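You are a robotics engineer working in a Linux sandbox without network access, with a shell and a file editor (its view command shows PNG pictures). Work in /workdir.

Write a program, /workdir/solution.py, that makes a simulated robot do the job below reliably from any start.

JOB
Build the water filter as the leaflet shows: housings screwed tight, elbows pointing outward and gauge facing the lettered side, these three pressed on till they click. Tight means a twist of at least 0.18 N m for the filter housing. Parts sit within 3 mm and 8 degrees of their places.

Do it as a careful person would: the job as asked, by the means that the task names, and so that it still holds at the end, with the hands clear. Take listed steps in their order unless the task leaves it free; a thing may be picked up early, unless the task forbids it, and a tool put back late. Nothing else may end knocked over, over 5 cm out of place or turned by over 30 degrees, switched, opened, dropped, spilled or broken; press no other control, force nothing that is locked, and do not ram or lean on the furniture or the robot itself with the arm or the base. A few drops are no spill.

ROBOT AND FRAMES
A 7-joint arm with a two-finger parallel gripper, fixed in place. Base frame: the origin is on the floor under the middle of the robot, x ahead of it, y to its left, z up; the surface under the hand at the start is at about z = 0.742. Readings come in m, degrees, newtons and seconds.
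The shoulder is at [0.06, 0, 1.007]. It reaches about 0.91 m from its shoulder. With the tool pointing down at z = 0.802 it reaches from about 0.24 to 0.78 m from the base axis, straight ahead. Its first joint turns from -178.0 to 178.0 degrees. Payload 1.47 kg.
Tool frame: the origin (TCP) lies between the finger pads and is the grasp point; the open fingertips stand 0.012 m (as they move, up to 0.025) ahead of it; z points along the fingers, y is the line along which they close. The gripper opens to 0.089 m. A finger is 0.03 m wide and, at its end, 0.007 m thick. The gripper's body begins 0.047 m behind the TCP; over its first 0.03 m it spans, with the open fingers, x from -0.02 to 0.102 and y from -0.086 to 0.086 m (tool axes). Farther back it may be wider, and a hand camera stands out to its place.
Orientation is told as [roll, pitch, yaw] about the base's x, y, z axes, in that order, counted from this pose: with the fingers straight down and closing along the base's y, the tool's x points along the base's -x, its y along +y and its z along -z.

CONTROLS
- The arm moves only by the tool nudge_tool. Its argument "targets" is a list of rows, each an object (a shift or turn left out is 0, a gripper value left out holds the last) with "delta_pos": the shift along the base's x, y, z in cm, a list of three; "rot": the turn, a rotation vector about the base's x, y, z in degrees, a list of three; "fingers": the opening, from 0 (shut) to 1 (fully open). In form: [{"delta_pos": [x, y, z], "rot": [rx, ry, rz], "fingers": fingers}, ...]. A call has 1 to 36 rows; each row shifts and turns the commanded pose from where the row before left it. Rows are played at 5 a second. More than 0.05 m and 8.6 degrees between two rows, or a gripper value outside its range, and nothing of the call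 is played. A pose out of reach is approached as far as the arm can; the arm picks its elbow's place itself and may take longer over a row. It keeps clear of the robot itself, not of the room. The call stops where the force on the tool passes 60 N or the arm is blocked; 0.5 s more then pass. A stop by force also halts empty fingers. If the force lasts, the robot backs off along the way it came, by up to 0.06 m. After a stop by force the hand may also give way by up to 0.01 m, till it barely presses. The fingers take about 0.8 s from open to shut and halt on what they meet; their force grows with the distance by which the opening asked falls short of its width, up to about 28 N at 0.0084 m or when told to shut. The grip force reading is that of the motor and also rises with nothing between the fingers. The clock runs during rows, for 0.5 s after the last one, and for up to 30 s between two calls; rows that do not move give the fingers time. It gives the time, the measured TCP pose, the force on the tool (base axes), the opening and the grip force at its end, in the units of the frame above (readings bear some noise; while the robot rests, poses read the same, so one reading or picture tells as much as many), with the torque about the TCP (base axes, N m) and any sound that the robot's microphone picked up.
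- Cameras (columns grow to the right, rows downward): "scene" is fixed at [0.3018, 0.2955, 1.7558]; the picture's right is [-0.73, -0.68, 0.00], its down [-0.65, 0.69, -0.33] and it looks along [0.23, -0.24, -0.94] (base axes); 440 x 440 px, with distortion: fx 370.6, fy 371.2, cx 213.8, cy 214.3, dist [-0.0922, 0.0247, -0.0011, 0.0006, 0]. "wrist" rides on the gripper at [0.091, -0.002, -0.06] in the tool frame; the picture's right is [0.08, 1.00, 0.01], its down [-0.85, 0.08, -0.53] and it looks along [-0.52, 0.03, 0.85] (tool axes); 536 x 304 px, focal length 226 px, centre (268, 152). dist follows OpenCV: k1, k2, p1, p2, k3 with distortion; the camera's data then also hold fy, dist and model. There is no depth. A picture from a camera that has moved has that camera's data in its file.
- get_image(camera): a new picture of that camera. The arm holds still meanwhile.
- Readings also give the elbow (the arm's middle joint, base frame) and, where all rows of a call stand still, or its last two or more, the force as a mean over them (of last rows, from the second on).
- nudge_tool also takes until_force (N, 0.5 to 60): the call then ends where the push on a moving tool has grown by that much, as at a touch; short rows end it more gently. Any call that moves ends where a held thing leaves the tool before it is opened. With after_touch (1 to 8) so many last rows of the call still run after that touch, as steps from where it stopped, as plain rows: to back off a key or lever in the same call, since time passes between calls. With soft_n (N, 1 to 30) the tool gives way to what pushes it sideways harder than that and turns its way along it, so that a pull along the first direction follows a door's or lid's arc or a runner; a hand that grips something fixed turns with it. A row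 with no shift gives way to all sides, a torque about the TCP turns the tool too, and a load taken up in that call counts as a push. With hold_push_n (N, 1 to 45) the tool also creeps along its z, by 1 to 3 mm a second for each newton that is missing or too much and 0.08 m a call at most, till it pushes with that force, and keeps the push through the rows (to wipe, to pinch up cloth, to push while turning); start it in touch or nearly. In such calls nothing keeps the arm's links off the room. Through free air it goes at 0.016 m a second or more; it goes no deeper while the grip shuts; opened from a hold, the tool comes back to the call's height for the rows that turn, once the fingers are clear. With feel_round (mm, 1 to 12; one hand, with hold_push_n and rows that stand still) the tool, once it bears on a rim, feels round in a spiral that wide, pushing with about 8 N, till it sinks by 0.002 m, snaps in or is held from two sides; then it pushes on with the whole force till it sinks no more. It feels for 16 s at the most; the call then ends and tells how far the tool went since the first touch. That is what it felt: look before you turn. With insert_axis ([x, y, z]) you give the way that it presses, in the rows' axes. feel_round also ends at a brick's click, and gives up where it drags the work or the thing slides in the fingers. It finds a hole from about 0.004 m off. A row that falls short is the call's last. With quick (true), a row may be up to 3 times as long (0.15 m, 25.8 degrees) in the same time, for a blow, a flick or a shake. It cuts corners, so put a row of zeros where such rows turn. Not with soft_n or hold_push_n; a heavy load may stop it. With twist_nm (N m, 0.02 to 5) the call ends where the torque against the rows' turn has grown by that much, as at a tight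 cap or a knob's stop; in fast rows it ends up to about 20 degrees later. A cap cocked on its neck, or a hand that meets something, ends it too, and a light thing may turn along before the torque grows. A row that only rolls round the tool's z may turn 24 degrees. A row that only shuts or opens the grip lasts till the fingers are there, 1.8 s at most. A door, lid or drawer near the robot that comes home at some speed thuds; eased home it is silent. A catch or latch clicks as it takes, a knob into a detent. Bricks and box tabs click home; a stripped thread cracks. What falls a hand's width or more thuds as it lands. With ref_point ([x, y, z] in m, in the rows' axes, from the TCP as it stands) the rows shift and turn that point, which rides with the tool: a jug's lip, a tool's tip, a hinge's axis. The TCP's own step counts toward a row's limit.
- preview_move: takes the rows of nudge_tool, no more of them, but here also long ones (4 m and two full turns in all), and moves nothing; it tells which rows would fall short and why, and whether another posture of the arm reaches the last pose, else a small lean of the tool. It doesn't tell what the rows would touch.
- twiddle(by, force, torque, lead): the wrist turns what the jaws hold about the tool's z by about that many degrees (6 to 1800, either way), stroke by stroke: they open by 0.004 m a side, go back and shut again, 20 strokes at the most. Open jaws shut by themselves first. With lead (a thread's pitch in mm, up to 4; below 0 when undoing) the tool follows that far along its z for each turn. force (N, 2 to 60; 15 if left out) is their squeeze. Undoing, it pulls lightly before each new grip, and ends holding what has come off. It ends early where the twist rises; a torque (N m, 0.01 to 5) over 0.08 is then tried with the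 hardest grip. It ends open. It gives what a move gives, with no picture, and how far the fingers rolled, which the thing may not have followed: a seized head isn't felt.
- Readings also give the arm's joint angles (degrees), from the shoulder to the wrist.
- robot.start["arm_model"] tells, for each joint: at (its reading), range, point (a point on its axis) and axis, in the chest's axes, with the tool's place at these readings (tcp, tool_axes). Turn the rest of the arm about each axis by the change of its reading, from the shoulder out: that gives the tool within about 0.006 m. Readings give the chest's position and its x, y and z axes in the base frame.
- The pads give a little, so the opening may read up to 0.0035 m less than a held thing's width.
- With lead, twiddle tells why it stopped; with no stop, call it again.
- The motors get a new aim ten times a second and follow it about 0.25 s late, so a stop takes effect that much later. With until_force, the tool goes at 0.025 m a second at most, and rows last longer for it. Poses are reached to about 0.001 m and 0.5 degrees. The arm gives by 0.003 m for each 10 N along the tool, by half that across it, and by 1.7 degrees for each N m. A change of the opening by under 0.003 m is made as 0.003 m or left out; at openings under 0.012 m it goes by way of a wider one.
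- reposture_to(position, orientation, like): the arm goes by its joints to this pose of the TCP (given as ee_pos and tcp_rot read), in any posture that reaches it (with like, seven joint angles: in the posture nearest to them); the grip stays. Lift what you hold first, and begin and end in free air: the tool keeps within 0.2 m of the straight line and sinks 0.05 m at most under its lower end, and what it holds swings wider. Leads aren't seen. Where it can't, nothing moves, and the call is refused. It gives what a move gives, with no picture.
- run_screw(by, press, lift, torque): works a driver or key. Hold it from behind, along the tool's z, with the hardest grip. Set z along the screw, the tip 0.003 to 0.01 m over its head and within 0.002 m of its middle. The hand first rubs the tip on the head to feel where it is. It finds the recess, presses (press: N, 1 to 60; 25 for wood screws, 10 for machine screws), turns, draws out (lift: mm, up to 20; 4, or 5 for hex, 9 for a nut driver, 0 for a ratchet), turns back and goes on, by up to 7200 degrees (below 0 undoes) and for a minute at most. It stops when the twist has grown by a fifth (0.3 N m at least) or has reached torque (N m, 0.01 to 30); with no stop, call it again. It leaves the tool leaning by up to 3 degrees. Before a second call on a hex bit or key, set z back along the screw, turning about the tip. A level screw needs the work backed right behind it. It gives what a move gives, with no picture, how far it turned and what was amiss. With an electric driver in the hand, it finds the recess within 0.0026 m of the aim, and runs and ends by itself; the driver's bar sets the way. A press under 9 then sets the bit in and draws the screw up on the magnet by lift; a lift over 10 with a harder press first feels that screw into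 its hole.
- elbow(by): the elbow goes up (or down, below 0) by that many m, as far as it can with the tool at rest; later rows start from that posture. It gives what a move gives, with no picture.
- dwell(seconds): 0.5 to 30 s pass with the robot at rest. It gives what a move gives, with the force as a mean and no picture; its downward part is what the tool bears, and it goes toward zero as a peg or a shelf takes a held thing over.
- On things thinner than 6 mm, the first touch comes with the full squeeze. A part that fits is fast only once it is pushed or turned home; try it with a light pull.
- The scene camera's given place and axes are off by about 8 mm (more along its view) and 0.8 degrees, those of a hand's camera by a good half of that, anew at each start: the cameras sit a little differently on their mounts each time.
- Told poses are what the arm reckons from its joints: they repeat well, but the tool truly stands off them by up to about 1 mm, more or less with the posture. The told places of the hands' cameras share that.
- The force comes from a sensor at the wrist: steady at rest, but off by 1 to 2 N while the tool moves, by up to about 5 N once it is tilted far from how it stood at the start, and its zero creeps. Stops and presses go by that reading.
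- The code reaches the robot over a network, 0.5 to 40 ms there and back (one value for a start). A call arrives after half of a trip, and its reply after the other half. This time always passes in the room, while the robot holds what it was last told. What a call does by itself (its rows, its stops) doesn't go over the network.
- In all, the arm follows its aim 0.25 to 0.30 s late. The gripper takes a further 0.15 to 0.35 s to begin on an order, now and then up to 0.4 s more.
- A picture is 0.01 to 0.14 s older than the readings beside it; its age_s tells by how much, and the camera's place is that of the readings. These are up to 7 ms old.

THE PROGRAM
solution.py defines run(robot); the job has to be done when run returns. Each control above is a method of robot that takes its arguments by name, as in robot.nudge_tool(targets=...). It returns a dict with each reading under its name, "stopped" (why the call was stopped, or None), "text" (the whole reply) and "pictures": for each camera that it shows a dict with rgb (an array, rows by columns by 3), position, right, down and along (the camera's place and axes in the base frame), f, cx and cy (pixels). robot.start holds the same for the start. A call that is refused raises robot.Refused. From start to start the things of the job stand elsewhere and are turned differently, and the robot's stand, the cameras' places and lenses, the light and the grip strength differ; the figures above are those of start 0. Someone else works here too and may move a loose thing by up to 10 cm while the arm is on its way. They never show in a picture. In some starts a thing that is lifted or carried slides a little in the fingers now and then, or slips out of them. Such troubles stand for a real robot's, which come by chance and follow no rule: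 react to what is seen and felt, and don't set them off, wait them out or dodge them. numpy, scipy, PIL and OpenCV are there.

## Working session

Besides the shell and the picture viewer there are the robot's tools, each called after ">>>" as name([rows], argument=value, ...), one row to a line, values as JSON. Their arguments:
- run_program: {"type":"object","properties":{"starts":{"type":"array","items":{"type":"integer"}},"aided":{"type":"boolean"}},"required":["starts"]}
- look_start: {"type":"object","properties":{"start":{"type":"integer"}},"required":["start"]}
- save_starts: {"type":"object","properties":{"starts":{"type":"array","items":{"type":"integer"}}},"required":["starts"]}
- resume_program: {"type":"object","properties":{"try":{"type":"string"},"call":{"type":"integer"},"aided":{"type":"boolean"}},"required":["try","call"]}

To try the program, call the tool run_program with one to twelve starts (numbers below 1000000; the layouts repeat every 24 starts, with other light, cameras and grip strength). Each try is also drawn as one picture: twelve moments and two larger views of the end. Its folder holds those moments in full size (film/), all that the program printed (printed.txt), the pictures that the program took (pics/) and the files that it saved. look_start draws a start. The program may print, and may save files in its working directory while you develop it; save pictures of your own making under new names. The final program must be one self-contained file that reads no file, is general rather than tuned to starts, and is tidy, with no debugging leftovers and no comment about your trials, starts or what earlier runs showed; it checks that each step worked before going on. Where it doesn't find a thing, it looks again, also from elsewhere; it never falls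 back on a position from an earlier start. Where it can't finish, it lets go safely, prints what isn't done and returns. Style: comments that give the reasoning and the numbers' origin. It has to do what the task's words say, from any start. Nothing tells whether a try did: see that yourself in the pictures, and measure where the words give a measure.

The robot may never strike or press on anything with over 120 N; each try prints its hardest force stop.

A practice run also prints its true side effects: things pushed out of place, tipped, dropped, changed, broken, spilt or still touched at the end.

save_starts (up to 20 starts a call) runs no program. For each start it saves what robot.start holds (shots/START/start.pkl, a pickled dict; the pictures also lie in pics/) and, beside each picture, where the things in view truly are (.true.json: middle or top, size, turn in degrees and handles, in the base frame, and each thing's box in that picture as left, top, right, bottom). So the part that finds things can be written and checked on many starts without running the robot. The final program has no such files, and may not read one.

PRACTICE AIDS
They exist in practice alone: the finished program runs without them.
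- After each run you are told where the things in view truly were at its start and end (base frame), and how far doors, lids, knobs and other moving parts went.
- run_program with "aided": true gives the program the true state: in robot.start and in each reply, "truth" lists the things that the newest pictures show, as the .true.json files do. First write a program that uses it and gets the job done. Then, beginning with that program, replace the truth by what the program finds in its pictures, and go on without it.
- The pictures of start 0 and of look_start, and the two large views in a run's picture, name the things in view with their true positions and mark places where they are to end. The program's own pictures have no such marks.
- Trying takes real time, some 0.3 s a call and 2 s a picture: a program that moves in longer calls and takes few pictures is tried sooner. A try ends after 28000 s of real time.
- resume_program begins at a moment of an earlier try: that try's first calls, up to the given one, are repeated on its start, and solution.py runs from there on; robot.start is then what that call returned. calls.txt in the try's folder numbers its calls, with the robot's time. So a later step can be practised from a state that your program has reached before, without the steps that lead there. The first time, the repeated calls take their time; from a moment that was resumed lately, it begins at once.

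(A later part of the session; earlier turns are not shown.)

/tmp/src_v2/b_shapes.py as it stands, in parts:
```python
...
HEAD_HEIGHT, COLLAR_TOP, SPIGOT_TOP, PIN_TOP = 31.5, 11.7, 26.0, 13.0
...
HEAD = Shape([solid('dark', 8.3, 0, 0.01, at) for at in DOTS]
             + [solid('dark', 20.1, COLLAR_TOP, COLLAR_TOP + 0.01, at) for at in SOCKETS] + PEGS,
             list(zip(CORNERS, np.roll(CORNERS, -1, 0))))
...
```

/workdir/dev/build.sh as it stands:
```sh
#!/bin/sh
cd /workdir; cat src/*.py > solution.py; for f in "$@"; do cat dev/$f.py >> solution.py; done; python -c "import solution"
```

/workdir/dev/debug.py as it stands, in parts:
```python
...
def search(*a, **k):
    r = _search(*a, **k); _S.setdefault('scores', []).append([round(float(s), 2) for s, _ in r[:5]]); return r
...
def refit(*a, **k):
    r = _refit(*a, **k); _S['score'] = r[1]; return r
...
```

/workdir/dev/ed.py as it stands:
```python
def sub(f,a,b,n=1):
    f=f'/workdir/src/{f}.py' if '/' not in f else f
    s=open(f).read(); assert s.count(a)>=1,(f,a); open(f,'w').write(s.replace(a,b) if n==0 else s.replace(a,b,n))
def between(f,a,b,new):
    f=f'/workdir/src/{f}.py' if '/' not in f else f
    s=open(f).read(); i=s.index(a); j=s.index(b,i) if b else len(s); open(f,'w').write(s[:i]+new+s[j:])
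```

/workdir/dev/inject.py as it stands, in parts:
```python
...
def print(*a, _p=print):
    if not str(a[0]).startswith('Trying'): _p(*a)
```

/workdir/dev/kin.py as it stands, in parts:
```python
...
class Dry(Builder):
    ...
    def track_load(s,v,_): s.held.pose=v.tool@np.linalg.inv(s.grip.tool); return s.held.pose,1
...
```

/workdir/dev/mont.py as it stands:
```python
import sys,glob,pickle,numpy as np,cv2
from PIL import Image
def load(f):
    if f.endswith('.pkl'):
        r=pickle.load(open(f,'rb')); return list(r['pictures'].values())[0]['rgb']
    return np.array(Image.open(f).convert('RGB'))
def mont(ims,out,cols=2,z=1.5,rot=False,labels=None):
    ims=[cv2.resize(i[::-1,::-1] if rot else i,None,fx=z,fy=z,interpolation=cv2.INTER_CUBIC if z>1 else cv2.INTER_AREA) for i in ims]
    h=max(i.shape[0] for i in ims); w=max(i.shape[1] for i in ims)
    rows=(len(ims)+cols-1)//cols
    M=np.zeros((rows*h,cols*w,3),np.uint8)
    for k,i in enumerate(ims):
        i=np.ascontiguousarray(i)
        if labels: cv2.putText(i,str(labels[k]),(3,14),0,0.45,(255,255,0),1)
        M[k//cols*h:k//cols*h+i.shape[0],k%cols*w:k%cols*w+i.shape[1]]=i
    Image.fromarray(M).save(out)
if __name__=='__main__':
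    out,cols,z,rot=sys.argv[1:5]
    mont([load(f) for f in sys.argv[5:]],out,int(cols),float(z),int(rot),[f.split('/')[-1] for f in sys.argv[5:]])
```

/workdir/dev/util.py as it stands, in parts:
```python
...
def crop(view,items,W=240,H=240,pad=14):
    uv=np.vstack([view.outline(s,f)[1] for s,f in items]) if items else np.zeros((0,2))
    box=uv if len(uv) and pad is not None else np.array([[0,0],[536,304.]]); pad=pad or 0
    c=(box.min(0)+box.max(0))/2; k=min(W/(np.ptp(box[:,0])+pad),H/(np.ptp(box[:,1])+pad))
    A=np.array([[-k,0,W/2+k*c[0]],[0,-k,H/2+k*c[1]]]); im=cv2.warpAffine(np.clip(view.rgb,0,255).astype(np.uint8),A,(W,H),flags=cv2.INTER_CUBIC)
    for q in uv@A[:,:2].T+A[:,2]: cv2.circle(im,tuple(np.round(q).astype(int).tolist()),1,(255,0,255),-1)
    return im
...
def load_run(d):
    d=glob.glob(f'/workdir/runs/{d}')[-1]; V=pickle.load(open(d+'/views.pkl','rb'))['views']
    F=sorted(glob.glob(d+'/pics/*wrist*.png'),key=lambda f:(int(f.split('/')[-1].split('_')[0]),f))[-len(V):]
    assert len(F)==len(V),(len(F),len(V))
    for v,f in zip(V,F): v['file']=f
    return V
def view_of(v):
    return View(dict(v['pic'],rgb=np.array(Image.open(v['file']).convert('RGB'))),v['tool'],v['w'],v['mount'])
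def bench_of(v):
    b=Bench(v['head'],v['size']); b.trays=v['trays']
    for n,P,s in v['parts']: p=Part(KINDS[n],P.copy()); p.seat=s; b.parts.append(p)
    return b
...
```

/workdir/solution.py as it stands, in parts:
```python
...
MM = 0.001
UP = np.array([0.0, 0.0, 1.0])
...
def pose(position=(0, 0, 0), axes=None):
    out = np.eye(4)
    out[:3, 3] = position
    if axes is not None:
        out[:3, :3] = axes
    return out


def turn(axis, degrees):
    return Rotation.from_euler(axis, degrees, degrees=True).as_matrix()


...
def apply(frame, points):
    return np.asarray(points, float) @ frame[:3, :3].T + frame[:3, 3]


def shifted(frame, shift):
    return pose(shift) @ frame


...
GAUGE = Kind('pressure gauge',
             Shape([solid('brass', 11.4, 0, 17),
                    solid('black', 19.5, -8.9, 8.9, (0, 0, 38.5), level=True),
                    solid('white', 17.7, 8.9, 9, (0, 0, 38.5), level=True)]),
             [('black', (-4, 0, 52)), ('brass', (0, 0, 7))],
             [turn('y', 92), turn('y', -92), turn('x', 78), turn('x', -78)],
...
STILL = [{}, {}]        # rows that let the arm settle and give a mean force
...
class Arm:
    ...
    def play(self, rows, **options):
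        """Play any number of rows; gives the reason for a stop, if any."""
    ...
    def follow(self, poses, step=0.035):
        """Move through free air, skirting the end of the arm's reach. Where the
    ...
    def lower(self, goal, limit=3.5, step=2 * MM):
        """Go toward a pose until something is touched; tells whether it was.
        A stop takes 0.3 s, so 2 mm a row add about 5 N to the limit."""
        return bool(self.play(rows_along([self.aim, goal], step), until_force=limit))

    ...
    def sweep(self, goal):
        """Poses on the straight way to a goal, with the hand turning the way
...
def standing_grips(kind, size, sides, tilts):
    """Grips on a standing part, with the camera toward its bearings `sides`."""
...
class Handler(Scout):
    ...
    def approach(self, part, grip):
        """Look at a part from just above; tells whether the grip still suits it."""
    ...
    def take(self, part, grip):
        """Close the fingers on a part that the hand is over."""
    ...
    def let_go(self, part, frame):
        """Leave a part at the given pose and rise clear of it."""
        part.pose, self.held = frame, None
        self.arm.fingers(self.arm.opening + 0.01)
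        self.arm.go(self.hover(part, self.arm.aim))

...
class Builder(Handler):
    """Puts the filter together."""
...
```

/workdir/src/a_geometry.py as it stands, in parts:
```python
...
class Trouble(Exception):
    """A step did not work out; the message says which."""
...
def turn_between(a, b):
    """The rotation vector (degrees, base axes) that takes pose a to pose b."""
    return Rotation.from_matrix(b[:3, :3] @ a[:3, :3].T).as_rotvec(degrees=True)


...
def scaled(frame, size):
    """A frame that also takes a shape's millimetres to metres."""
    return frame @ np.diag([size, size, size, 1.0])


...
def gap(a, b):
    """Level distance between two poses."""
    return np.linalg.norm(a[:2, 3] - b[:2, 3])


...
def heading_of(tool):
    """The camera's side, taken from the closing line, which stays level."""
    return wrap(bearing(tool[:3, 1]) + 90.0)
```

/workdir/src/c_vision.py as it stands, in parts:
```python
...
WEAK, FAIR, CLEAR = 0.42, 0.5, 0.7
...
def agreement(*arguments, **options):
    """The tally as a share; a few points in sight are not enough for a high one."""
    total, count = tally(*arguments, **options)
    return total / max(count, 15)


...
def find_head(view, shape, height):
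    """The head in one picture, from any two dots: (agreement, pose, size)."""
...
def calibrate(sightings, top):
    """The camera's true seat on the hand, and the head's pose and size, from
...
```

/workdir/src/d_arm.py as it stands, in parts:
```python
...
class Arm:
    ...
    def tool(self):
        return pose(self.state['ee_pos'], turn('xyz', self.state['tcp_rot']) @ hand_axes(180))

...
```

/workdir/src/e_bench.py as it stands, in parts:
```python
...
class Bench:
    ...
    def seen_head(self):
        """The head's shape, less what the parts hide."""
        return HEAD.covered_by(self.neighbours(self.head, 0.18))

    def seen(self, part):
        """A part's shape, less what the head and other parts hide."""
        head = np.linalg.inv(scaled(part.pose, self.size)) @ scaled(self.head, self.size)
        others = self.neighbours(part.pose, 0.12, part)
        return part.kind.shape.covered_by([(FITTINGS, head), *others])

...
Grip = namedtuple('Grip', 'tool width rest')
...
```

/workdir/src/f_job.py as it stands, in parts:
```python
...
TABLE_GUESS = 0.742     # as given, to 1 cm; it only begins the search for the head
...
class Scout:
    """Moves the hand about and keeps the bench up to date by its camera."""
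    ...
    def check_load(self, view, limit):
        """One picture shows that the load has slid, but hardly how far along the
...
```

```bash
cd /workdir; cut -c1-600 tmp/k1.txt tmp/k2.txt | head -60; python - <<'E'
import glob,re
for f in sorted(glob.glob('runs/02[28]*/log.txt')+glob.glob('runs/030*/log.txt')):
    o=[]
    for t in open(f).read().split('\n  put_on ')[1:]:
        t=t.split('\n  inspect')[0].split('\n  recover')[0].split('\n  withdraw')[0]; name=t[:t.index(' (')]
        m=re.search(r'load v\d+ .* slid \[ *(\S+).*tilt (\d+)',t)
        if m and ('elbow' in name or 'gauge' in name): o.append(f"{name[0]} t{m[2]} s{m[1]} n{t.count('until_force'+chr(39)+': 10')}")
    print(f[-10:-8],' | '.join(o))
E
```

```text
41 ok head [0.59 0.12] trays [0.61 0.48] filter housing [ 0.5  -0.12] takes 15   {'leaf': (0.001, '20:lower<put_on:seat_washer')}
56 ok head [0.57 0.06] trays [0.45 0.66] carbon cartridge [0.47 0.46] takes 16   {'leaf': (0.019, '49:lower<put_on:seat_washer')}
200 ok head [0.46 0.05] trays [0.59 0.46] inlet elbow [ 0.38 -0.19] takes 17  {'flip': 1} 
203 ok head [0.47 0.08] trays [0.52 0.47] sediment cartridge [0.58 0.34] takes 16  {'flip': 2, 'short 108:travel<park<fetch:sediment_cartridge[37,19,-2,119,175,17,-175]': 1} 
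205 ok head [0.46 0.11] trays [0.5  0.62] end cap [0.45 0.52] takes 16  {'flip': 1} 
209 ok head [ 0.46 -0.04] trays [0.57 0.59] sediment cartridge [0.69 0.28] takes 16  {'flip': 1, 'short 88:travel<park<fetch:sediment_cartridge[23,24,2,112,-175,15,175]': 1} 
210 ok head [0.55 0.06] trays [0.59 0.54] outlet elbow [ 0.49 -0.37] takes 16  {'flip': 1, 'short 242:travel<approach<fetch:outlet_elbow[-25,82,-50,26,-95,-87,78]': 1} 
212 ok head [0.58 0.03] trays [0.51 0.55] softener cartridge [0.57 0.29] takes 17  {'flip': 1} 
213 ok head [0.51 0.05] trays [0.6  0.53] inlet elbow [ 0.52 -0.21] takes 18  {'flip': 2, 'short 245:travel<park<fetch:inlet_elbow[-24,15,4,131,-175,25,175]': 1} 
216 ok head [0.55 0.11] trays [0.6  0.52] pressure gauge [ 0.44 -0.25] takes 18  {'flip': 1} 
24 i t0 s-0.1 n1 | o t0 s-1. n1 | p t5 s-2.6 n0 | p t0 s-0.5 n1
25 i t0 s-0.6 n1 | o t0 s-0.9 n1 | p t0 s-1.2 n1
26 i t0 s-0.8 n1 | o t0 s-0.1 n1 | p t0 s-1.3 n1
27 i t0 s-1.2 n2 | o t0 s-0.7 n1 | p t0 s-1.4 n1
28 i t0 s0.5 n2 | o t0 s-0.4 n1 | p t0 s-1. n1
29 i t1 s-3.3 n0 | i t0 s-0.1 n1 | o t0 s0.1 n1 | p t0 s-0.3 n1
30 i t0 s0. n1 | o t1 s-0.3 n1 | p t0 s-0.9 n1
31 i t1 s-0.6 n1 | o t1 s-1.9 n1 | p t0 s-1.9 n1
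32 i t0 s-0.9 n1 | o t0 s0.3 n1 | p t0 s-1.5 n1
33 i t0 s0. n1 | o t0 s-1.4 n1 | p t0 s-0.8 n1
34 i t0 s0.6 n1 | o t0 s-1.5 n1 | p t3 s-1.4 n1
35 i t0 s0. n2 | o t0 s0.6 n1 | p t0 s-0.2 n1
48 i t0 s0.1 n1 | o t0 s0.3 n1 | p t1 s-3.1 n0 | p t1 s-1.1 n1
49 i t0 s-0.6 n1 | o t0 s-1. n1 | p t1 s-1.3 n1
50 i t0 s-0.2 n1 | o t0 s0.6 n2 | p t0 s-1.4 n1
51 i t0 s0.2 n1 | o t0 s-1.3 n1 | p t0 s-1.3 n1
52 i t0 s0.1 n1 | o t0 s-1.2 n1 | p t0 s-1.6 n1
53 i t0 s-0.9 n1 | o t0 s-0.7 n2 | p t1 s-0.5 n1
54 i t0 s-0.8 n1 | o t0 s0.3 n2 | p t0 s-1.3 n1
55 i t1 s-3.2 n0 | i t0 s-0.8 n1 | o t0 s-1.4 n1 | p t1 s-1.4 n1
56 i t1 s3.2 n0 | i t0 s0.2 n1 | o t1 s1.6 n2 | p t5 s-2.4 n7 | p t3 s-0.8 n2
57 i t0 s-0.4 n1 | o t0 s-0.9 n2 | p t0 s-1.6 n1
58 i t3 s-3.3 n0 | i t0 s-0.3 n1 | o t1 s-3.1 n0 | o t0 s-0.9 n1 | p t0 s-0.9 n1
59 i t0 s-0.9 n1 | o t0 s-0.3 n1 | p t0 s-1.7 n1
13 i t2 s-2.6 n1 | o t0 s-2.3 n1 | p t5 s-1.6 n7 | p t4 s-1.3 n4
14 i t0 s0. n1 | o t0 s-1. n1 | p t1 s-1.7 n1
15 i t0 s-0.6 n1 | o t0 s0. n1 | p t0 s-0.5 n1
18 i t0 s0.1 n1 | o t0 s0.9 n1 | p t0 s-1.2 n1
21 i t0 s-0.4 n1 | o t0 s0.3 n1 | p t0 s-0.7 n1
22 i t0 s3.6 n0 | i t1 s2.7 n0 | i t0 s0.3 n1 | o t0 s-1.9 n1 | p t0 s-1.3 n1
23 
```

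```bash
cd /workdir; dev/calls 030_start13 641 662 170; dev/build.sh debug; python dev/mkresume.py 030_start13 116 1; cat >> solution.py <<'E'


def _build(self, steps):
    arm, b = self.arm, self.bench
    part = next(p for p in b.parts if p.kind is GAUGE)
    def st():
        t = next(t for t in arm.state['truth'] if t['name'] == 'pressure gauge')
        return f"t{t['tilt']} {apply(np.linalg.inv(arm.tool), t['centre'])[[0, 2]] * 1e3}"
    for tips, tilt in ((22, -8), (22, 0), (28, -8), (15, -8), (8, -8), (22, -16), (22, -8), (15, -16)):
        GAUGE.tips = tips
        grip = standing_grips(GAUGE, b.size, [0], [tilt])[0]
        self.approach(part, grip); self.take(part, grip); start = arm.aim; o = [st()]
        arm.follow([shifted(start, 0.1 * UP)]); o.append(st()); top = arm.aim
        arm.follow(arm.sweep(pose(top[:3, 3] + [0, 0.06, 0.03], turn('z', 120) @ top[:3, :3]))); o.append(st())
        arm.play(STILL * 8); o.append(st())
        arm.follow(arm.sweep(shifted(start, 0.03 * UP))); o.append(st())
        print(tips, tilt, arm.opening, arm.state['grip_force'], *o, sep=' | ')
        arm.lower(shifted(start, -0.01 * UP), step=1.4 * MM); self.let_go(part, self.origin)
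Builder.build = _build
E
```

```text
642 3  [.5021 -.4104 .8455] [.1 -7.9 -153.0] F [.14 .24 .37] T [-.08 .03 .03] w .052 .0 -6.1  Q [-46 35 8 88 -13 61 -60] E [.21 -.15 1.22]
643 16 until_force: 3.5 [.5023 -.4099 .7967] [.0 -7.9 -153.0] F [.2 .3 .5] T [-.09 .05 .04] w .052 .0 -59.0  Q [-46 39 7 90 -14 55 -59] E [.22 -.16 1.2]
644 3  [.5022 -.4099 .7975] [.0 -7.9 -153.0] F [.32 .16 .66] T [-.1 .06 .04] w .0387 27.5 -59.0  Q [-46 39 7 90 -14 55 -59] E [.22 -.16 1.2]
646 34  [.5517 -.1347 .9362] [.1 -7.8 -.2] F [-.22 -.21 -.46] T [.02 .0 .04] w .0384 27.3 162.1  Q [-13 4 -3 119 3 49 162] E [.13 -.02 1.29]
647 7  [.5513 -.1342 .8512] [-.3 -7.9 -.2] F [-.04 -.2 -.47] T [-.02 .04 .04] w .0384 27.2 161.0  Q [-12 12 -3 125 4 35 161] E [.17 -.03 1.28]
649 3  [.5526 -.1339 .8428] [-.3 -7.9 -.2] F [-.22 .01 -.5] T [-.05 .0 .03] w .0384 28.0 16.9  Q [-12 13 -3 126 5 34 161] E [.17 -.03 1.28]
650 19 until_force: 10 [.5527 -.134 .8383] [-.2 -7.9 -.2] F [-.6 .1 1.0] T [-.03 .01 .04] w .0384 28.4 16.8 ["stopped in row 11: the force on the tool changed by as much 
651 3  [.5529 -.1346 .8459] [.2 -7.8 -.2] F [-.08 .07 -.35] T [-.06 .03 .03] w .0384 27.5 16.3  Q [-12 13 -4 125 5 35 160] E [.17 -.03 1.28]
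652 2 until_force: 3.5 [.5516 -.1351 .8522] [.2 -7.8 -.2] F [-.2 -.1 -.5] T [-.03 .02 .03] w .0384 27.9 16.4  Q [-12 12 -4 125 5 36 160] E [.17 -.03 1.28]
654 3  [.5506 -.1347 .8426] [.4 -8.3 -.3] F [.06 -.1 -.46] T [-.06 .02 .03] w .0384 28.2 159.5  Q [-13 12 -3 126 6 34 160] E [.17 -.03 1.28]
655 19 until_force: 10 [.5513 -.1346 .8383] [.2 -7.9 -.2] F [-.6 .0 .9] T [.0 .03 .04] w .0384 28.3 159.9 ["stopped in row 11: the force on the tool changed by as much as
656 3  [.5506 -.1346 .846] [.2 -7.9 -.2] F [-.2 -.13 -.38] T [.0 .0 .04] w .0384 28.0 16.1  Q [-12 12 -4 126 5 35 160] E [.17 -.03 1.28]
657 2 until_force: 3.5 [.5519 -.134 .8523] [-.3 -8.1 -.2] F [-.1 -.2 -.5] T [-.01 .01 .03] w .0384 28.1 16.9  Q [-12 12 -4 125 5 35 161] E [.17 -.03 1.28]
659 3  [.5533 -.1339 .843] [-.3 -8.1 -.2] F [-.12 -.11 -.45] T [-.03 -.02 .03] w .0384 28.3 16.7  Q [-12 13 -4 125 5 34 161] E [.17 -.03 1.28]
660 19 until_force: 10 [.5536 -.1341 .8383] [-.3 -8.1 -.2] F [-.5 .1 1.2] T [.0 .04 .04] w .0384 28.2 16.5 ["stopped in row 12: the force on the tool changed by as much a
661 3  [.5534 -.1341 .8464] [-.3 -8.1 -.2] F [-.15 -.22 -.47] T [-.01 .02 .03] w .0384 28.0 16.7  Q [-12 12 -4 125 5 34 161] E [.17 -.03 1.28]
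662 2 until_force: 3.5 [.5533 -.1338 .8526] [.2 -7.9 -.2] F [-.1 -.1 -.6] T [-.02 .01 .03] w .0384 28.0 16.4  Q [-12 12 -4 125 5 36 160] E [.17 -.03 1.28]
call 641
```

>>> resume_program(try="030_start13", call=641, aided=true)

```text
start 13: the program ran to its end; ended at 1431 s after 104 calls; force stops 0; side effects: none; picture: runs/035_start13/film.png
truly, at the start (base frame, m): filter head middle [0.6, -0.093, 0.775], turned -90.0 degrees; seat washer middle [0.523, 0.331, 0.755], turned 9.0 degrees; end cap middle [0.625, 0.3, 0.757], turned -92.0 degrees; sediment cartridge middle [0.677, 0.146, 0.796], turned -13.0 degrees; seat washer middle [0.509, 0.235, 0.755], turned 121.0 degrees; end cap middle [0.59, 0.239, 0.757], turned 48.0 degrees; carbon cartridge middle [0.705, 0.256, 0.796], turned 127.0 degrees; seat washer middle [0.496, 0.14, 0.755], turned -137.0 degrees; end cap middle [0.6, 0.161, 0.757], turned 179.0 degrees; softener cartridge middle [0.702, 0.197, 0.796], turned -93.0 degrees; inlet elbow middle [0.421, -0.485, 0.767], turned 108.0 degrees; outlet elbow middle [0.442, -0.326, 0.767], turned 56.0 degrees; filter housing middle [0.59, -0.311, 0.816], turned 67.0 degrees; pressure gauge middle [0.499, -0.412, 0.779], turned 118.0 degrees; filter housing middle [0.588, -0.407, 0.816], turned -164.0 degrees; filter housing middle [0.598, -0.479, 0.816], turned -10.0 degrees
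truly, at the end (base frame, m): filter head middle [0.597, -0.093, 0.775], turned -90.0 degrees; end cap middle [0.615, -0.009, 0.877], turned -129.0 degrees; sediment cartridge middle [0.616, -0.009, 0.832], turned -19.0 degrees; end cap middle [0.615, -0.092, 0.877], turned -16.0 degrees; carbon cartridge middle [0.615, -0.093, 0.832], turned 110.0 degrees; end cap middle [0.615, -0.176, 0.877], turned 103.0 degrees; softener cartridge middle [0.615, -0.177, 0.832], turned -139.0 degrees; inlet elbow middle [0.558, 0.034, 0.794], turned -85.0 degrees; outlet elbow middle [0.558, -0.219, 0.794], turned -92.0 degrees; filter housing middle [0.615, -0.009, 0.843], turned 57.0 degrees; pressure gauge middle [0.485, -0.362, 0.768], turned 82.0 degrees; filter housing middle [0.615, -0.093, 0.843], turned -123.0 degrees; filter housing middle [0.614, -0.177, 0.843], turned 29.0 degrees; parts tray middle [0.645, 0.196, 0.754], turned -94.0 degrees
22 | -8 | 0.0384 | 27.6 | t0 [-0.9 18.2] | t0 [-0.2 18.1] | t0 [-1.7 17.9] | t0 [-1.7 17.9] | t4 [-0.2 18.4]
22 | 0 | 0.0384 | 27.6 | t0 [ 1.1 16.7] | t0 [ 0.7 16.4] | t0 [-0.1 16.5] | t0 [-0.1 16.5] | t0 [ 0.2 16.4]
28 | -8 | 0.0387 | 27.4 | t0 [ 0.3 24.2] | t0 [ 1.  23.5] | t0 [-0.3 23.7] | t0 [-0.3 23.8] | t0 [ 0.8 23.8]
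15 | -8 | 0.038 | 26.9 | t0 [-0.5 11.4] | t0 [-1.1 10.9] | t8 [-2.6 12.1] | t8 [-1.7 12. ] | t8 [-0.8 12.1]
8 | -8 | 0.0384 | 27.2 | t0 [-1.9  6. ] | t0 [-2.6  6.3] | t1 [-3.   5.9] | t1 [-2.9  5.9] | t4 [-2.  7.]
22 | -16 | 0.0387 | 27.9 | t0 [-0.7 21.4] | t0 [-0.6 21.1] | t0 [-1.6 21.8] | t0 [-1.6 21.8] | t0 [-1.4 21.1]
Not done: a part slipped out of the fingers. Still to mount: pressure gauge.
```

```bash
cd /workdir; cat > dev/t20.py <<'E'
# in-hand check: estimated pivot/shift against truth, first line-up view of each put_on
from util import *
import re
from collections import defaultdict
S=defaultdict(list)
for d in sorted(glob.glob('runs/02[28]*')+glob.glob('runs/030*')):
    V=load_run(d[5:])
    for t in open(d+'/log.txt').read().split('\n  put_on ')[1:]:
        t=t.split('\n  inspect')[0].split('\n  recover')[0].split('\n  withdraw')[0]; m=re.search(r'load v(\d+) .*tilt (\d+)',t)
        if not m: continue
        v=V[int(m[1])]; b=bench_of(v); p=b.parts[v['held']]
        if p.kind.side is None: continue
        s=Scout.__new__(Scout); s.bench=b; s.held=p; s.grip=Grip(*v['grip']); w=view_of(v)
        f,sc=s.track_load(w,(4,.5,4*(p.kind.height>50),0,3,0))
        S[p.kind.name].append((int(m[2]),round(float(turn_between(p.pose,f)@w.tool[:3,1]),1),round(float(sc),2)))
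for k,v in S.items(): print(k,*[f'{a}:{b}/{c}' for a,b,c in sorted(v)])
E
python dev/t20.py; cut -c1-420 tmp/k1.txt | tail -n +3; cut -c1-420 tmp/k2.txt | tail -n +9
```

```text
inlet elbow 0:-0.9/0.96 0:-0.7/0.88 0:-0.1/0.97 0:0.1/0.94 0:0.1/0.98 0:0.2/0.9 0:0.2/0.94 0:0.2/0.94 0:0.2/0.96 0:0.2/0.96 0:0.2/0.96 0:0.4/0.98 0:0.5/0.94 0:0.6/0.93 0:0.6/0.93 0:0.6/0.97 0:0.6/0.98 0:0.6/0.98 0:0.6/0.98 0:0.6/0.99 0:0.7/0.95 0:0.7/0.97 0:0.8/0.95 0:0.8/0.99 0:0.9/0.98 0:1.0/0.92 0:1.1/0.93 0:1.1/0.94 0:1.7/0.93 1:0.1/0.93 1:0.6/0.93 1:0.8/0.95 1:0.9/0.96 1:2.1/0.97 2:0.6/0.92 3:0.3/0.97
outlet elbow 0:-2.1/0.71 0:-2.0/0.68 0:-1.9/0.7 0:-1.9/0.71 0:-1.6/0.72 0:-1.4/0.66 0:-1.3/0.72 0:-1.3/0.72 0:-1.2/0.71 0:-1.2/0.72 0:-1.2/0.74 0:-1.1/0.64 0:-0.6/0.7 0:-0.3/0.71 0:1.6/0.74 0:1.7/0.76 0:1.9/0.66 0:1.9/0.67 0:2.2/0.7 0:2.4/0.69 0:2.4/0.7 0:2.4/0.74 0:2.5/0.64 0:2.6/0.75 0:2.8/0.67 0:3.1/0.63 0:3.4/0.77 1:1.0/0.6 1:1.1/0.69 1:1.2/0.73 1:2.3/0.72
pressure gauge 0:-0.2/0.9 0:-0.1/0.87 0:0.5/0.87 0:0.6/0.86 0:0.6/0.87 0:0.6/0.9 0:0.7/0.85 0:0.7/0.9 0:0.7/0.91 0:0.8/0.83 0:0.8/0.86 0:0.8/0.87 0:1.0/0.88 0:1.1/0.88 0:1.2/0.81 0:1.2/0.82 0:1.2/0.84 0:1.4/0.81 0:1.4/0.84 0:1.4/0.84 0:1.4/0.85 0:1.5/0.84 1:-0.7/0.89 1:0.3/0.85 1:1.1/0.81 1:1.2/0.81 1:1.3/0.78 1:1.5/0.84 3:0.8/0.83 3:1.2/0.73 4:1.4/0.75 5:1.2/0.72 5:1.3/0.73 5:1.5/0.74
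82 ok head [0.61 0.13] trays [0.63 0.5 ] end cap [0.52 0.36] takes 17   {'leaf': (0.001, '20:lower<put_on:seat_washer')}
93 ok head [0.51 0.13] trays [0.56 0.55] softener cartridge [0.72 0.36] takes 16 {'a pose is out of reach.': 1} {'short 266:let_go<put_on:pressure_gauge[-12,0,22,139,-1,33,-175]': 1} 
done 40 120 1044
220 ok head [0.61 0.1 ] trays [0.49 0.64] filter housing [ 0.65 -0.28] takes 17   {'leaf': (0.039, '48:lower<put_on:seat_washer')}
221 ok head [ 0.56 -0.  ] trays [0.51 0.64] pressure gauge [ 0.66 -0.38] takes 17  {'flip': 2, 'short 303:travel<park<fetch:pressure_gauge[-28,26,-2,115,175,23,-175]': 1} 
224 ok head [0.45 0.02] trays [0.5  0.58] filter housing [ 0.63 -0.25] takes 18  {'flip': 1} 
230 ok head [ 0.63 -0.11] trays [0.56 0.64] end cap [0.49 0.22] takes 17  {'flip': 2} 
231 ok head [0.51 0.02] trays [0.63 0.48] filter housing [ 0.56 -0.36] takes 18  {'flip': 1} 
234 ok head [0.49 0.08] trays [0.54 0.51] pressure gauge [ 0.51 -0.27] takes 17  {'flip': 1} 
235 ok head [0.45 0.01] trays [0.46 0.46] softener cartridge [0.48 0.25] takes 18  {'flip': 1} 
236 ok head [0.58 0.09] trays [0.52 0.64] end cap [0.41 0.49] takes 17  {'flip': 1} 
238 ok head [ 0.55 -0.01] trays [0.63 0.65] pressure gauge [ 0.7 -0.3] takes 19  {'flip': 1, 'short 283:travel<park<fetch:pressure_gauge[-32,22,3,121,-175,26,175]': 1} 
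239 ok head [ 0.51 -0.11] trays [0.5 0.6] carbon cartridge [0.63 0.19] takes 17  {'flip': 1} 
246 ok head [ 0.57 -0.05] trays [0.52 0.61] sediment cartridge [0.58 0.38] takes 17  {'flip': 1, 'short 87:travel<park<fetch:sediment_cartridge[27,20,4,128,-175,30,175]': 1} 
249 ok head [0.53 0.12] trays [0.66 0.65] filter housing [ 0.69 -0.15] takes 20  {'flip': 1, 'short 213:travel<look_closer<fetch:filter_housing[-22,75,68,26,102,-93,-93]': 1} 
252 FAIL softener_cartridge there is no room to take the softener cartridge head [0.54 0.03] trays [0.56 0.62] softener cartridge [0.69 0.4 ] takes 3 {'there is no room to take the softener cartridge.': 8}  
253 ok head [ 0.57 -0.05] trays [0.58 0.47] end cap [0.64 0.24] takes 17  {'short 275:travel<line_up<put_on:pressure_gauge[-88,1,73,125,-2,47,-175]': 1} {'wrist': (0.001, '115:lower<park<fetch:end_cap')}
256 FAIL end_cap there is no room to take the end cap head [0.54 0.06] trays [0.66 0.66] end cap [0.64 0.45] takes 8 {'there is no room to take the end cap.': 8}  
257 ok head [0.62 0.07] trays [0.63 0.57] outlet elbow [ 0.51 -0.3 ] takes 16  {'flip': 1} 
258 ok head [ 0.5  -0.03] trays [0.63 0.61] end cap [0.67 0.26] takes 18 {'a pose is out of reach.': 1} {'flip': 1, 'short 118:lower<park<fetch:end_cap[33,26,-5,130,175,39,-175]': 1, 'short 120:travel<park<withdraw<recover:end_cap[28,19,-1,128,175,27,-175]': 1} 
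259 FAIL softener_cartridge there is no room to take the softener cartridge head [0.56 0.03] trays [0.56 0.58] softener cartridge [0.71 0.37] takes 3 {'there is no room to take the softener cartridge.': 8}  
done 200 260 lying 945
```

```bash
cd /workdir && sed -i 's/if p.kind.side is None: continue/if p.kind is not GAUGE: continue/; s/(p.kind.height>50),0,3,0)/(p.kind.height>50),3,3,0)/; s/@w.tool\[:3,1\]),1),round(float(sc),2))/@w.tool[:3,0]),1),(round(float(sc),2),*((f-p.pose)[:3,3]@w.tool[:3,:2]*1e3).round(1).tolist()))/' dev/t20.py && python dev/t20.py | tr -d ','
```

```text
pressure gauge 0:-0.3/(0.87 1.1 0.2) 0:-0.1/(0.87 0.7 0.0) 0:-0.0/(0.88 1.4 -0.1) 0:0.1/(0.91 1.2 -0.0) 0:0.2/(0.84 1.2 0.1) 0:0.2/(0.85 0.4 -0.1) 0:0.2/(0.87 0.3 -0.2) 0:0.2/(0.91 0.2 -0.1) 0:0.3/(0.87 1.3 -0.2) 0:0.4/(0.82 1.1 -0.2) 0:0.5/(0.81 1.5 -0.7) 0:0.5/(0.84 0.7 -0.5) 0:0.5/(0.85 1.9 -0.2) 0:0.7/(0.84 1.9 -0.1) 0:0.7/(0.87 1.0 -0.6) 0:0.8/(0.84 0.6 -0.3) 0:0.8/(0.9 1.3 -0.7) 0:0.9/(0.83 1.4 -0.8) 0:0.9/(0.87 0.5 -0.7) 0:1.0/(0.84 1.6 -0.6) 0:1.0/(0.91 0.8 -0.5) 0:1.1/(0.87 1.2 -0.7) 1:-0.2/(0.84 1.6 -0.1) 1:0.3/(0.81 1.0 -0.5) 1:1.0/(0.89 0.4 -0.5) 1:1.6/(0.83 1.1 -1.1) 1:1.6/(0.85 1.5 -0.8) 1:1.7/(0.83 2.7 -1.2) 3:-2.7/(0.85 0.7 1.5) 3:4.0/(0.86 0.3 -2.8) 4:-3.8/(0.84 1.1 2.1) 5:-4.1/(0.84 1.6 2.5) 5:4.7/(0.84 1.1 -3.1) 5:5.6/(0.87 2.3 -3.7)
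```

```bash
cd /workdir && python - <<'E'
import sys; sys.path.insert(0,'dev')
from ed import *
between('f_job','    def check_load(self','        self.grip = self.grip._replace(tool=np.linalg.inv(part.pose)','''    def check_load(self, view, limit):
        """One picture shows that the load has slid, but hardly how far along the
        line of sight. So a part that has is put down and taken afresh; a small
        difference on that line is the pictures' error, and is split between them."""
        part, sight = self.held, turn('z', heading_of(view.tool))[:, 0]
        # Only a tall part, seen along different lines at its two ends, shows how
        # it has sunk. Only the gauge's round dial can roll between the pads.
        sink, roll = 4 * (part.kind.height > 50), 3 * (part.kind is GAUGE)
        frame, score = self.track_load(view, (4, 0.5, sink, roll, 3, 0))
        if score < WEAK or gap(frame, part.pose) > limit:
            raise Trouble(f'the {part.kind.name} has slid in the fingers')
        shift = (frame - part.pose)[:3, 3]
        part.pose = shifted(part.pose, shift - sight * (shift @ sight) / 2)
''')
E
grep -v "^    #" runs/030_start14/log.txt | grep -E "v8[0-3] |v9[3-7] |v10[6-9] " | cut -c1-150; echo; grep -v "^    #" runs/030_start13/log.txt | grep -E -B1 "v3[2-3] |v8[89] |v9[01] " | cut -c1-150; echo;  grep -v "^    #" runs/030_start18/log.txt | head -14 | cut -c1-150
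cat > tmp/a.py <<'E'
import sys; sys.path.insert(0,'/workdir/dev')
from util import *
ims=[]
for r,i in (('030_start13',91),('030_start14',82)):
    v=load_run(r)[i]; w=view_of(v); b=bench_of(v)
    if v['held'] is not None: b.parts[v['held']].pose=w.tool@np.linalg.inv(v['grip'][0])
    ims.append(crop(w,[(b.seen_head(),scaled(b.head,b.size))],620,400,30))
Image.fromarray(np.hstack(ims)).save('tmp/m.png')
E
python tmp/a.py
```

```text
   loose v80 filter housing 0.99 moved [-0.   0.5 -0. ]  ERR [ 0.3 -0.2  0.2  0. ] tilt 0/0.0
   load v81 filter housing 1.00 slid [-0.3  0.3 -0.2]  ERR [ 0.9 -0.8  0.3  0. ] tilt 0/0.2
   load v82 filter housing 0.92 slid [-0.3 -0.5 -0.4]  ERR [0.8 0.4 0.2 0. ] tilt 0/0.3
   head v82 0.68 moved [0.5 0.4 0.4]  ERR [-0.2 -0.5  0.6  1. ] tilt 0/0.0
   load v83 filter housing 1.00 slid [-16.3  -5.1  -1. ]  ERR [ 0.7 -0.3 -0.3  0. ] tilt 0/0.2
  !! check_load v83 call 430 score 1.00 the filter housing has slid in the fingers
   load v93 filter housing 0.97 slid [-0.3  0.  -0. ]  ERR [1.2 0.2 0.5 0. ] tilt 0/0.3
   load v94 filter housing 0.93 slid [-0.7 -0.3 -0.8]  ERR [0.2 0.2 0.5 0. ] tilt 0/0.1
   head v94 0.86 moved [ 0.9 -0.3  0.2]  ERR [ 0.5 -1.2  0.6  0.4] tilt 0/0.0
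   load v95 filter housing 0.77 slid [-0.2 -0.   0.5]  ERR [ 0.2  0.2 -0.7  0. ] tilt 0/0.1
   head v95 0.92 moved [ 0.   0.2 -0.1]  ERR [ 0.5 -1.   0.6  0.3] tilt 0/0.0
   load v96 filter housing 0.78 slid [-3.1 -0.5 -0.4]  ERR [ 1.4 -0.6  0.9  0. ] tilt 1/0.1
  !! check_load v96 call 474 score 0.78 the filter housing has slid in the fingers
   load v106 filter housing 0.97 slid [ 0.3 -0.3 -0. ]  ERR [0.1 0.7 0.5 0. ] tilt 0/0.2
   load v107 filter housing 0.91 slid [-0.2  0.5 -0.5]  ERR [ 0.7 -0.4  0.9  0. ] tilt 0/0.1
   head v107 0.81 moved [-0.5  0.4 -1.3]  ERR [-0.8 -0.6  0.6 -0.9] tilt 0/0.0
   load v108 filter housing 0.76 slid [-0.1 -0.3 -0.1]  ERR [0.2 0.3 0.4 0. ] tilt 0/0.1
   head v108 0.93 moved [ 0.7 -0.2  0.6]  ERR [-0.1 -0.8  0.6 -0.2] tilt 0/0.0
   head v109 0.93 moved [ 0.1 -0.1  0.2]  ERR [ 1.  -0.8  0.6 -0. ] tilt 0/0.0
   seat v109 filter housing 0.80 height 6.0  ERR [-0.3 -0.2 -0.6  0. ] tilt 0/0.0

   found seat washer [[1.0, 0.51], [1.0]] cpu 0 [[531.0, 307.0, 751.0, 0]]
   loose v32 seat washer 1.00  ERR [-0.9 -0.4 -0.5  0. ] tilt 0/0.0
  approach seat washer (call 109)
   loose v33 seat washer 1.00 moved [ 0.2 -0.2  0. ]  ERR [-0.7 -0.6 -0.5  0. ] tilt 0/0.0
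--
   grip heading -11 tilt 0 w 32.3 tips [ 6.9 -1.2  1.5]
  !! take v33 call 115 score 1.00 the fingers met something at the seat washer
--
  inspect filter housing (call 442)
   head v88 0.94 moved [-0.2  0.1 -0. ]  ERR [-1.6  0.3  0.5  0.8] tilt 0/0.0
   seat v88 filter housing 0.73 height -0.4  ERR [-1.5 -0.3 -1.   0. ] tilt 0/0.0
--
  approach filter housing (call 445)
   loose v89 filter housing 1.00 moved [-0.7  0.1  0.1]  ERR [-0.8  0.6 -0.8  0. ] tilt 0/0.0
--
   grip heading -80 tilt 24 w 36.1 tips [ -0.    0.  124.2]
   load v90 filter housing 1.00 slid [-0.2 -0.4  0.2]  ERR [-0.2  0.6 -0.8  0. ] tilt 0/0.2
--
  line_up filter housing (call 454)
   load v91 filter housing 1.00 slid [-1.   0.2 -0.6]  ERR [-0.3  0.6  0.1  0. ] tilt 0/0.2
  !! track_head v91 call 457 score 0.55 the filter head is no longer where it was

  survey  (call 0)
  go_home  (call 0)
  measure_head  (call 3)
  views_from  (call 3)
  !! measure_head v8 call 26 score 0.70 the pictures of the filter head do not agree
  go_home  (call 26)
  measure_head  (call 29)
  views_from  (call 29)
   mount [ 2.4  2.3 -0.1] [0.  0.1 0.4] size 1.0125  ERR [ 0.8 -0.8  0.1  0.4] tilt 0/0.0
  overview  (call 52)
  views_from  (call 52)
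  find_parts  (call 69)
  find end cap (call 69)
   found end cap [[1.0, 0.96, 0.95]] cpu 1 [[516.0, 205.0, 753.0, 0], [546.0, 368.0, 753.0, 0], [516.0, 305.0, 753.0, 0]]
```

View /workdir/tmp/m.png

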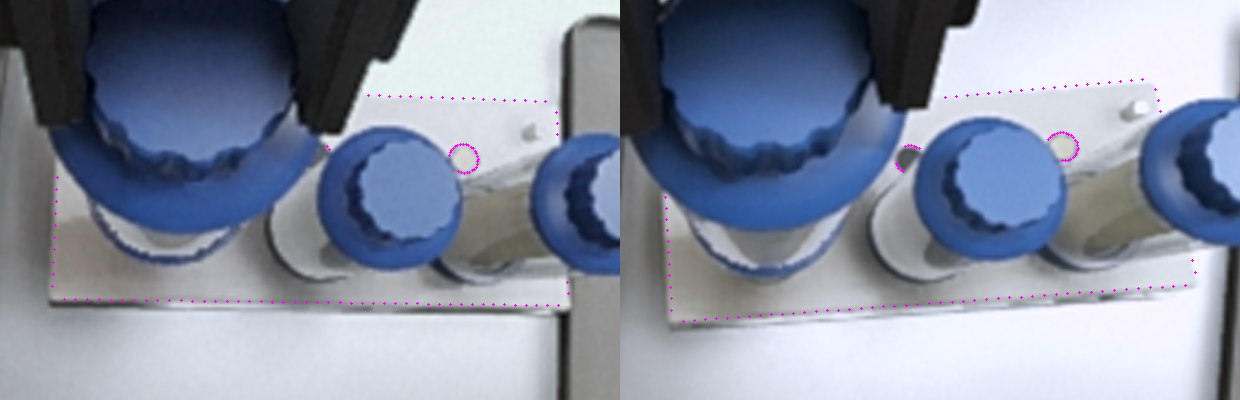

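```bash
cd /workdir && cat > tmp/a.py <<'E'
import sys; sys.path.insert(0,'/workdir/dev')
from util import *
ims=[]
for r,i in (('030_start14',83),('030_start14',108)):
    v=load_run(r)[i]; w=view_of(v); b=bench_of(v); p=b.parts[v['held']]; p.pose=w.tool@np.linalg.inv(v['grip'][0])
    ims.append(crop(w,[(b.seen(p),scaled(p.pose,b.size))],400,400,30))
v=load_run('030_start13')[33]; w=view_of(v); b=bench_of(v); p=min(b.parts,key=lambda p:gap(p.pose,w.tool)); ims.append(crop(w,[(b.seen(p),scaled(p.pose,b.size))],400,400,90))
Image.fromarray(np.hstack(ims)).save('tmp/m.png')
V=load_run('030_start18')[:9]; W=[view_of(v) for v in V]
found=[(w,*find_head(w,HEAD,TABLE_GUESS+HEAD_HEIGHT*MM)) for w in W[:3]]; print([(round(f[1],2),f[2][:3,3].round(3).tolist(),round(f[3]*1e3,3)) for f in found if f[2] is not None])
_,score,head,size=max(found,key=lambda f:f[1]); S=[(w,f,s) for w,sc,f,s in found if sc>.85*score and gap(f,head)<.01]
for w in W[3:]:
    f,sc=refit(HEAD,head,size,[w],(7,7,3,.7,.7,2)); print(round(sc,2),(f-head)[:3,3]*1e3)
    if sc>.6: S.append((w,f,size))
top=load_run('030_start18')[20]['head'][2,3]
m,h,s=calibrate(S,top); print(m[:3,3]*1e3,s,[round(agreement(HEAD,h,s,[w])[0],2) for w,_,_ in S])
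E
python tmp/a.py; dev/calls 030_start13 113 116 200
```

```text
[(np.float64(0.88), [0.505, -0.023, 0.769], np.float64(1.045)), (np.float64(0.97), [0.503, -0.12, 0.771], np.float64(1.03)), (np.float64(0.95), [0.506, -0.027, 0.774], np.float64(1.03))]
0.73 [-5.7   2.01  6.33]
0.85 [-6.37  5.26  5.26]
0.59 [-0.14  4.46  3.62]
0.71 [-1.69  1.85  5.29]
0.65 [-2.61  6.67  6.9 ]
0.7 [-3.24  6.94  6.02]
[ 2.28  2.38 -0.31] 0.001012643108420091 [np.float64(0.97), np.float64(0.74), np.float64(0.84), np.float64(0.69), np.float64(0.66), np.float64(0.69)]
114 3  [.5381 .3052 .7959] [.2 .0 169.1] F [.08 .18 .42] T [-.05 .02 .01] w .0468 .0 35.6  Q [47 32 -17 104 12 46 36] E [.2 .14 1.23]
115 7 until_force: 3.5 [.5386 .3053 .7838] [.2 .0 169.1] F [-.2 -.2 1.3] T [-.02 .01 .01] w .0468 .0 35.3 ["stopped in row 7: the force on the tool changed by as much as was asked; the commanded pose 
116 4  [.5386 .3054 .7839] [.2 .0 169.1] F [.04 -.28 1.15] T [-.03 .01 .01] w .0468 .1 35.3  Q [47 34 -16 104 12 44 35] E [.21 .14 1.22]
```

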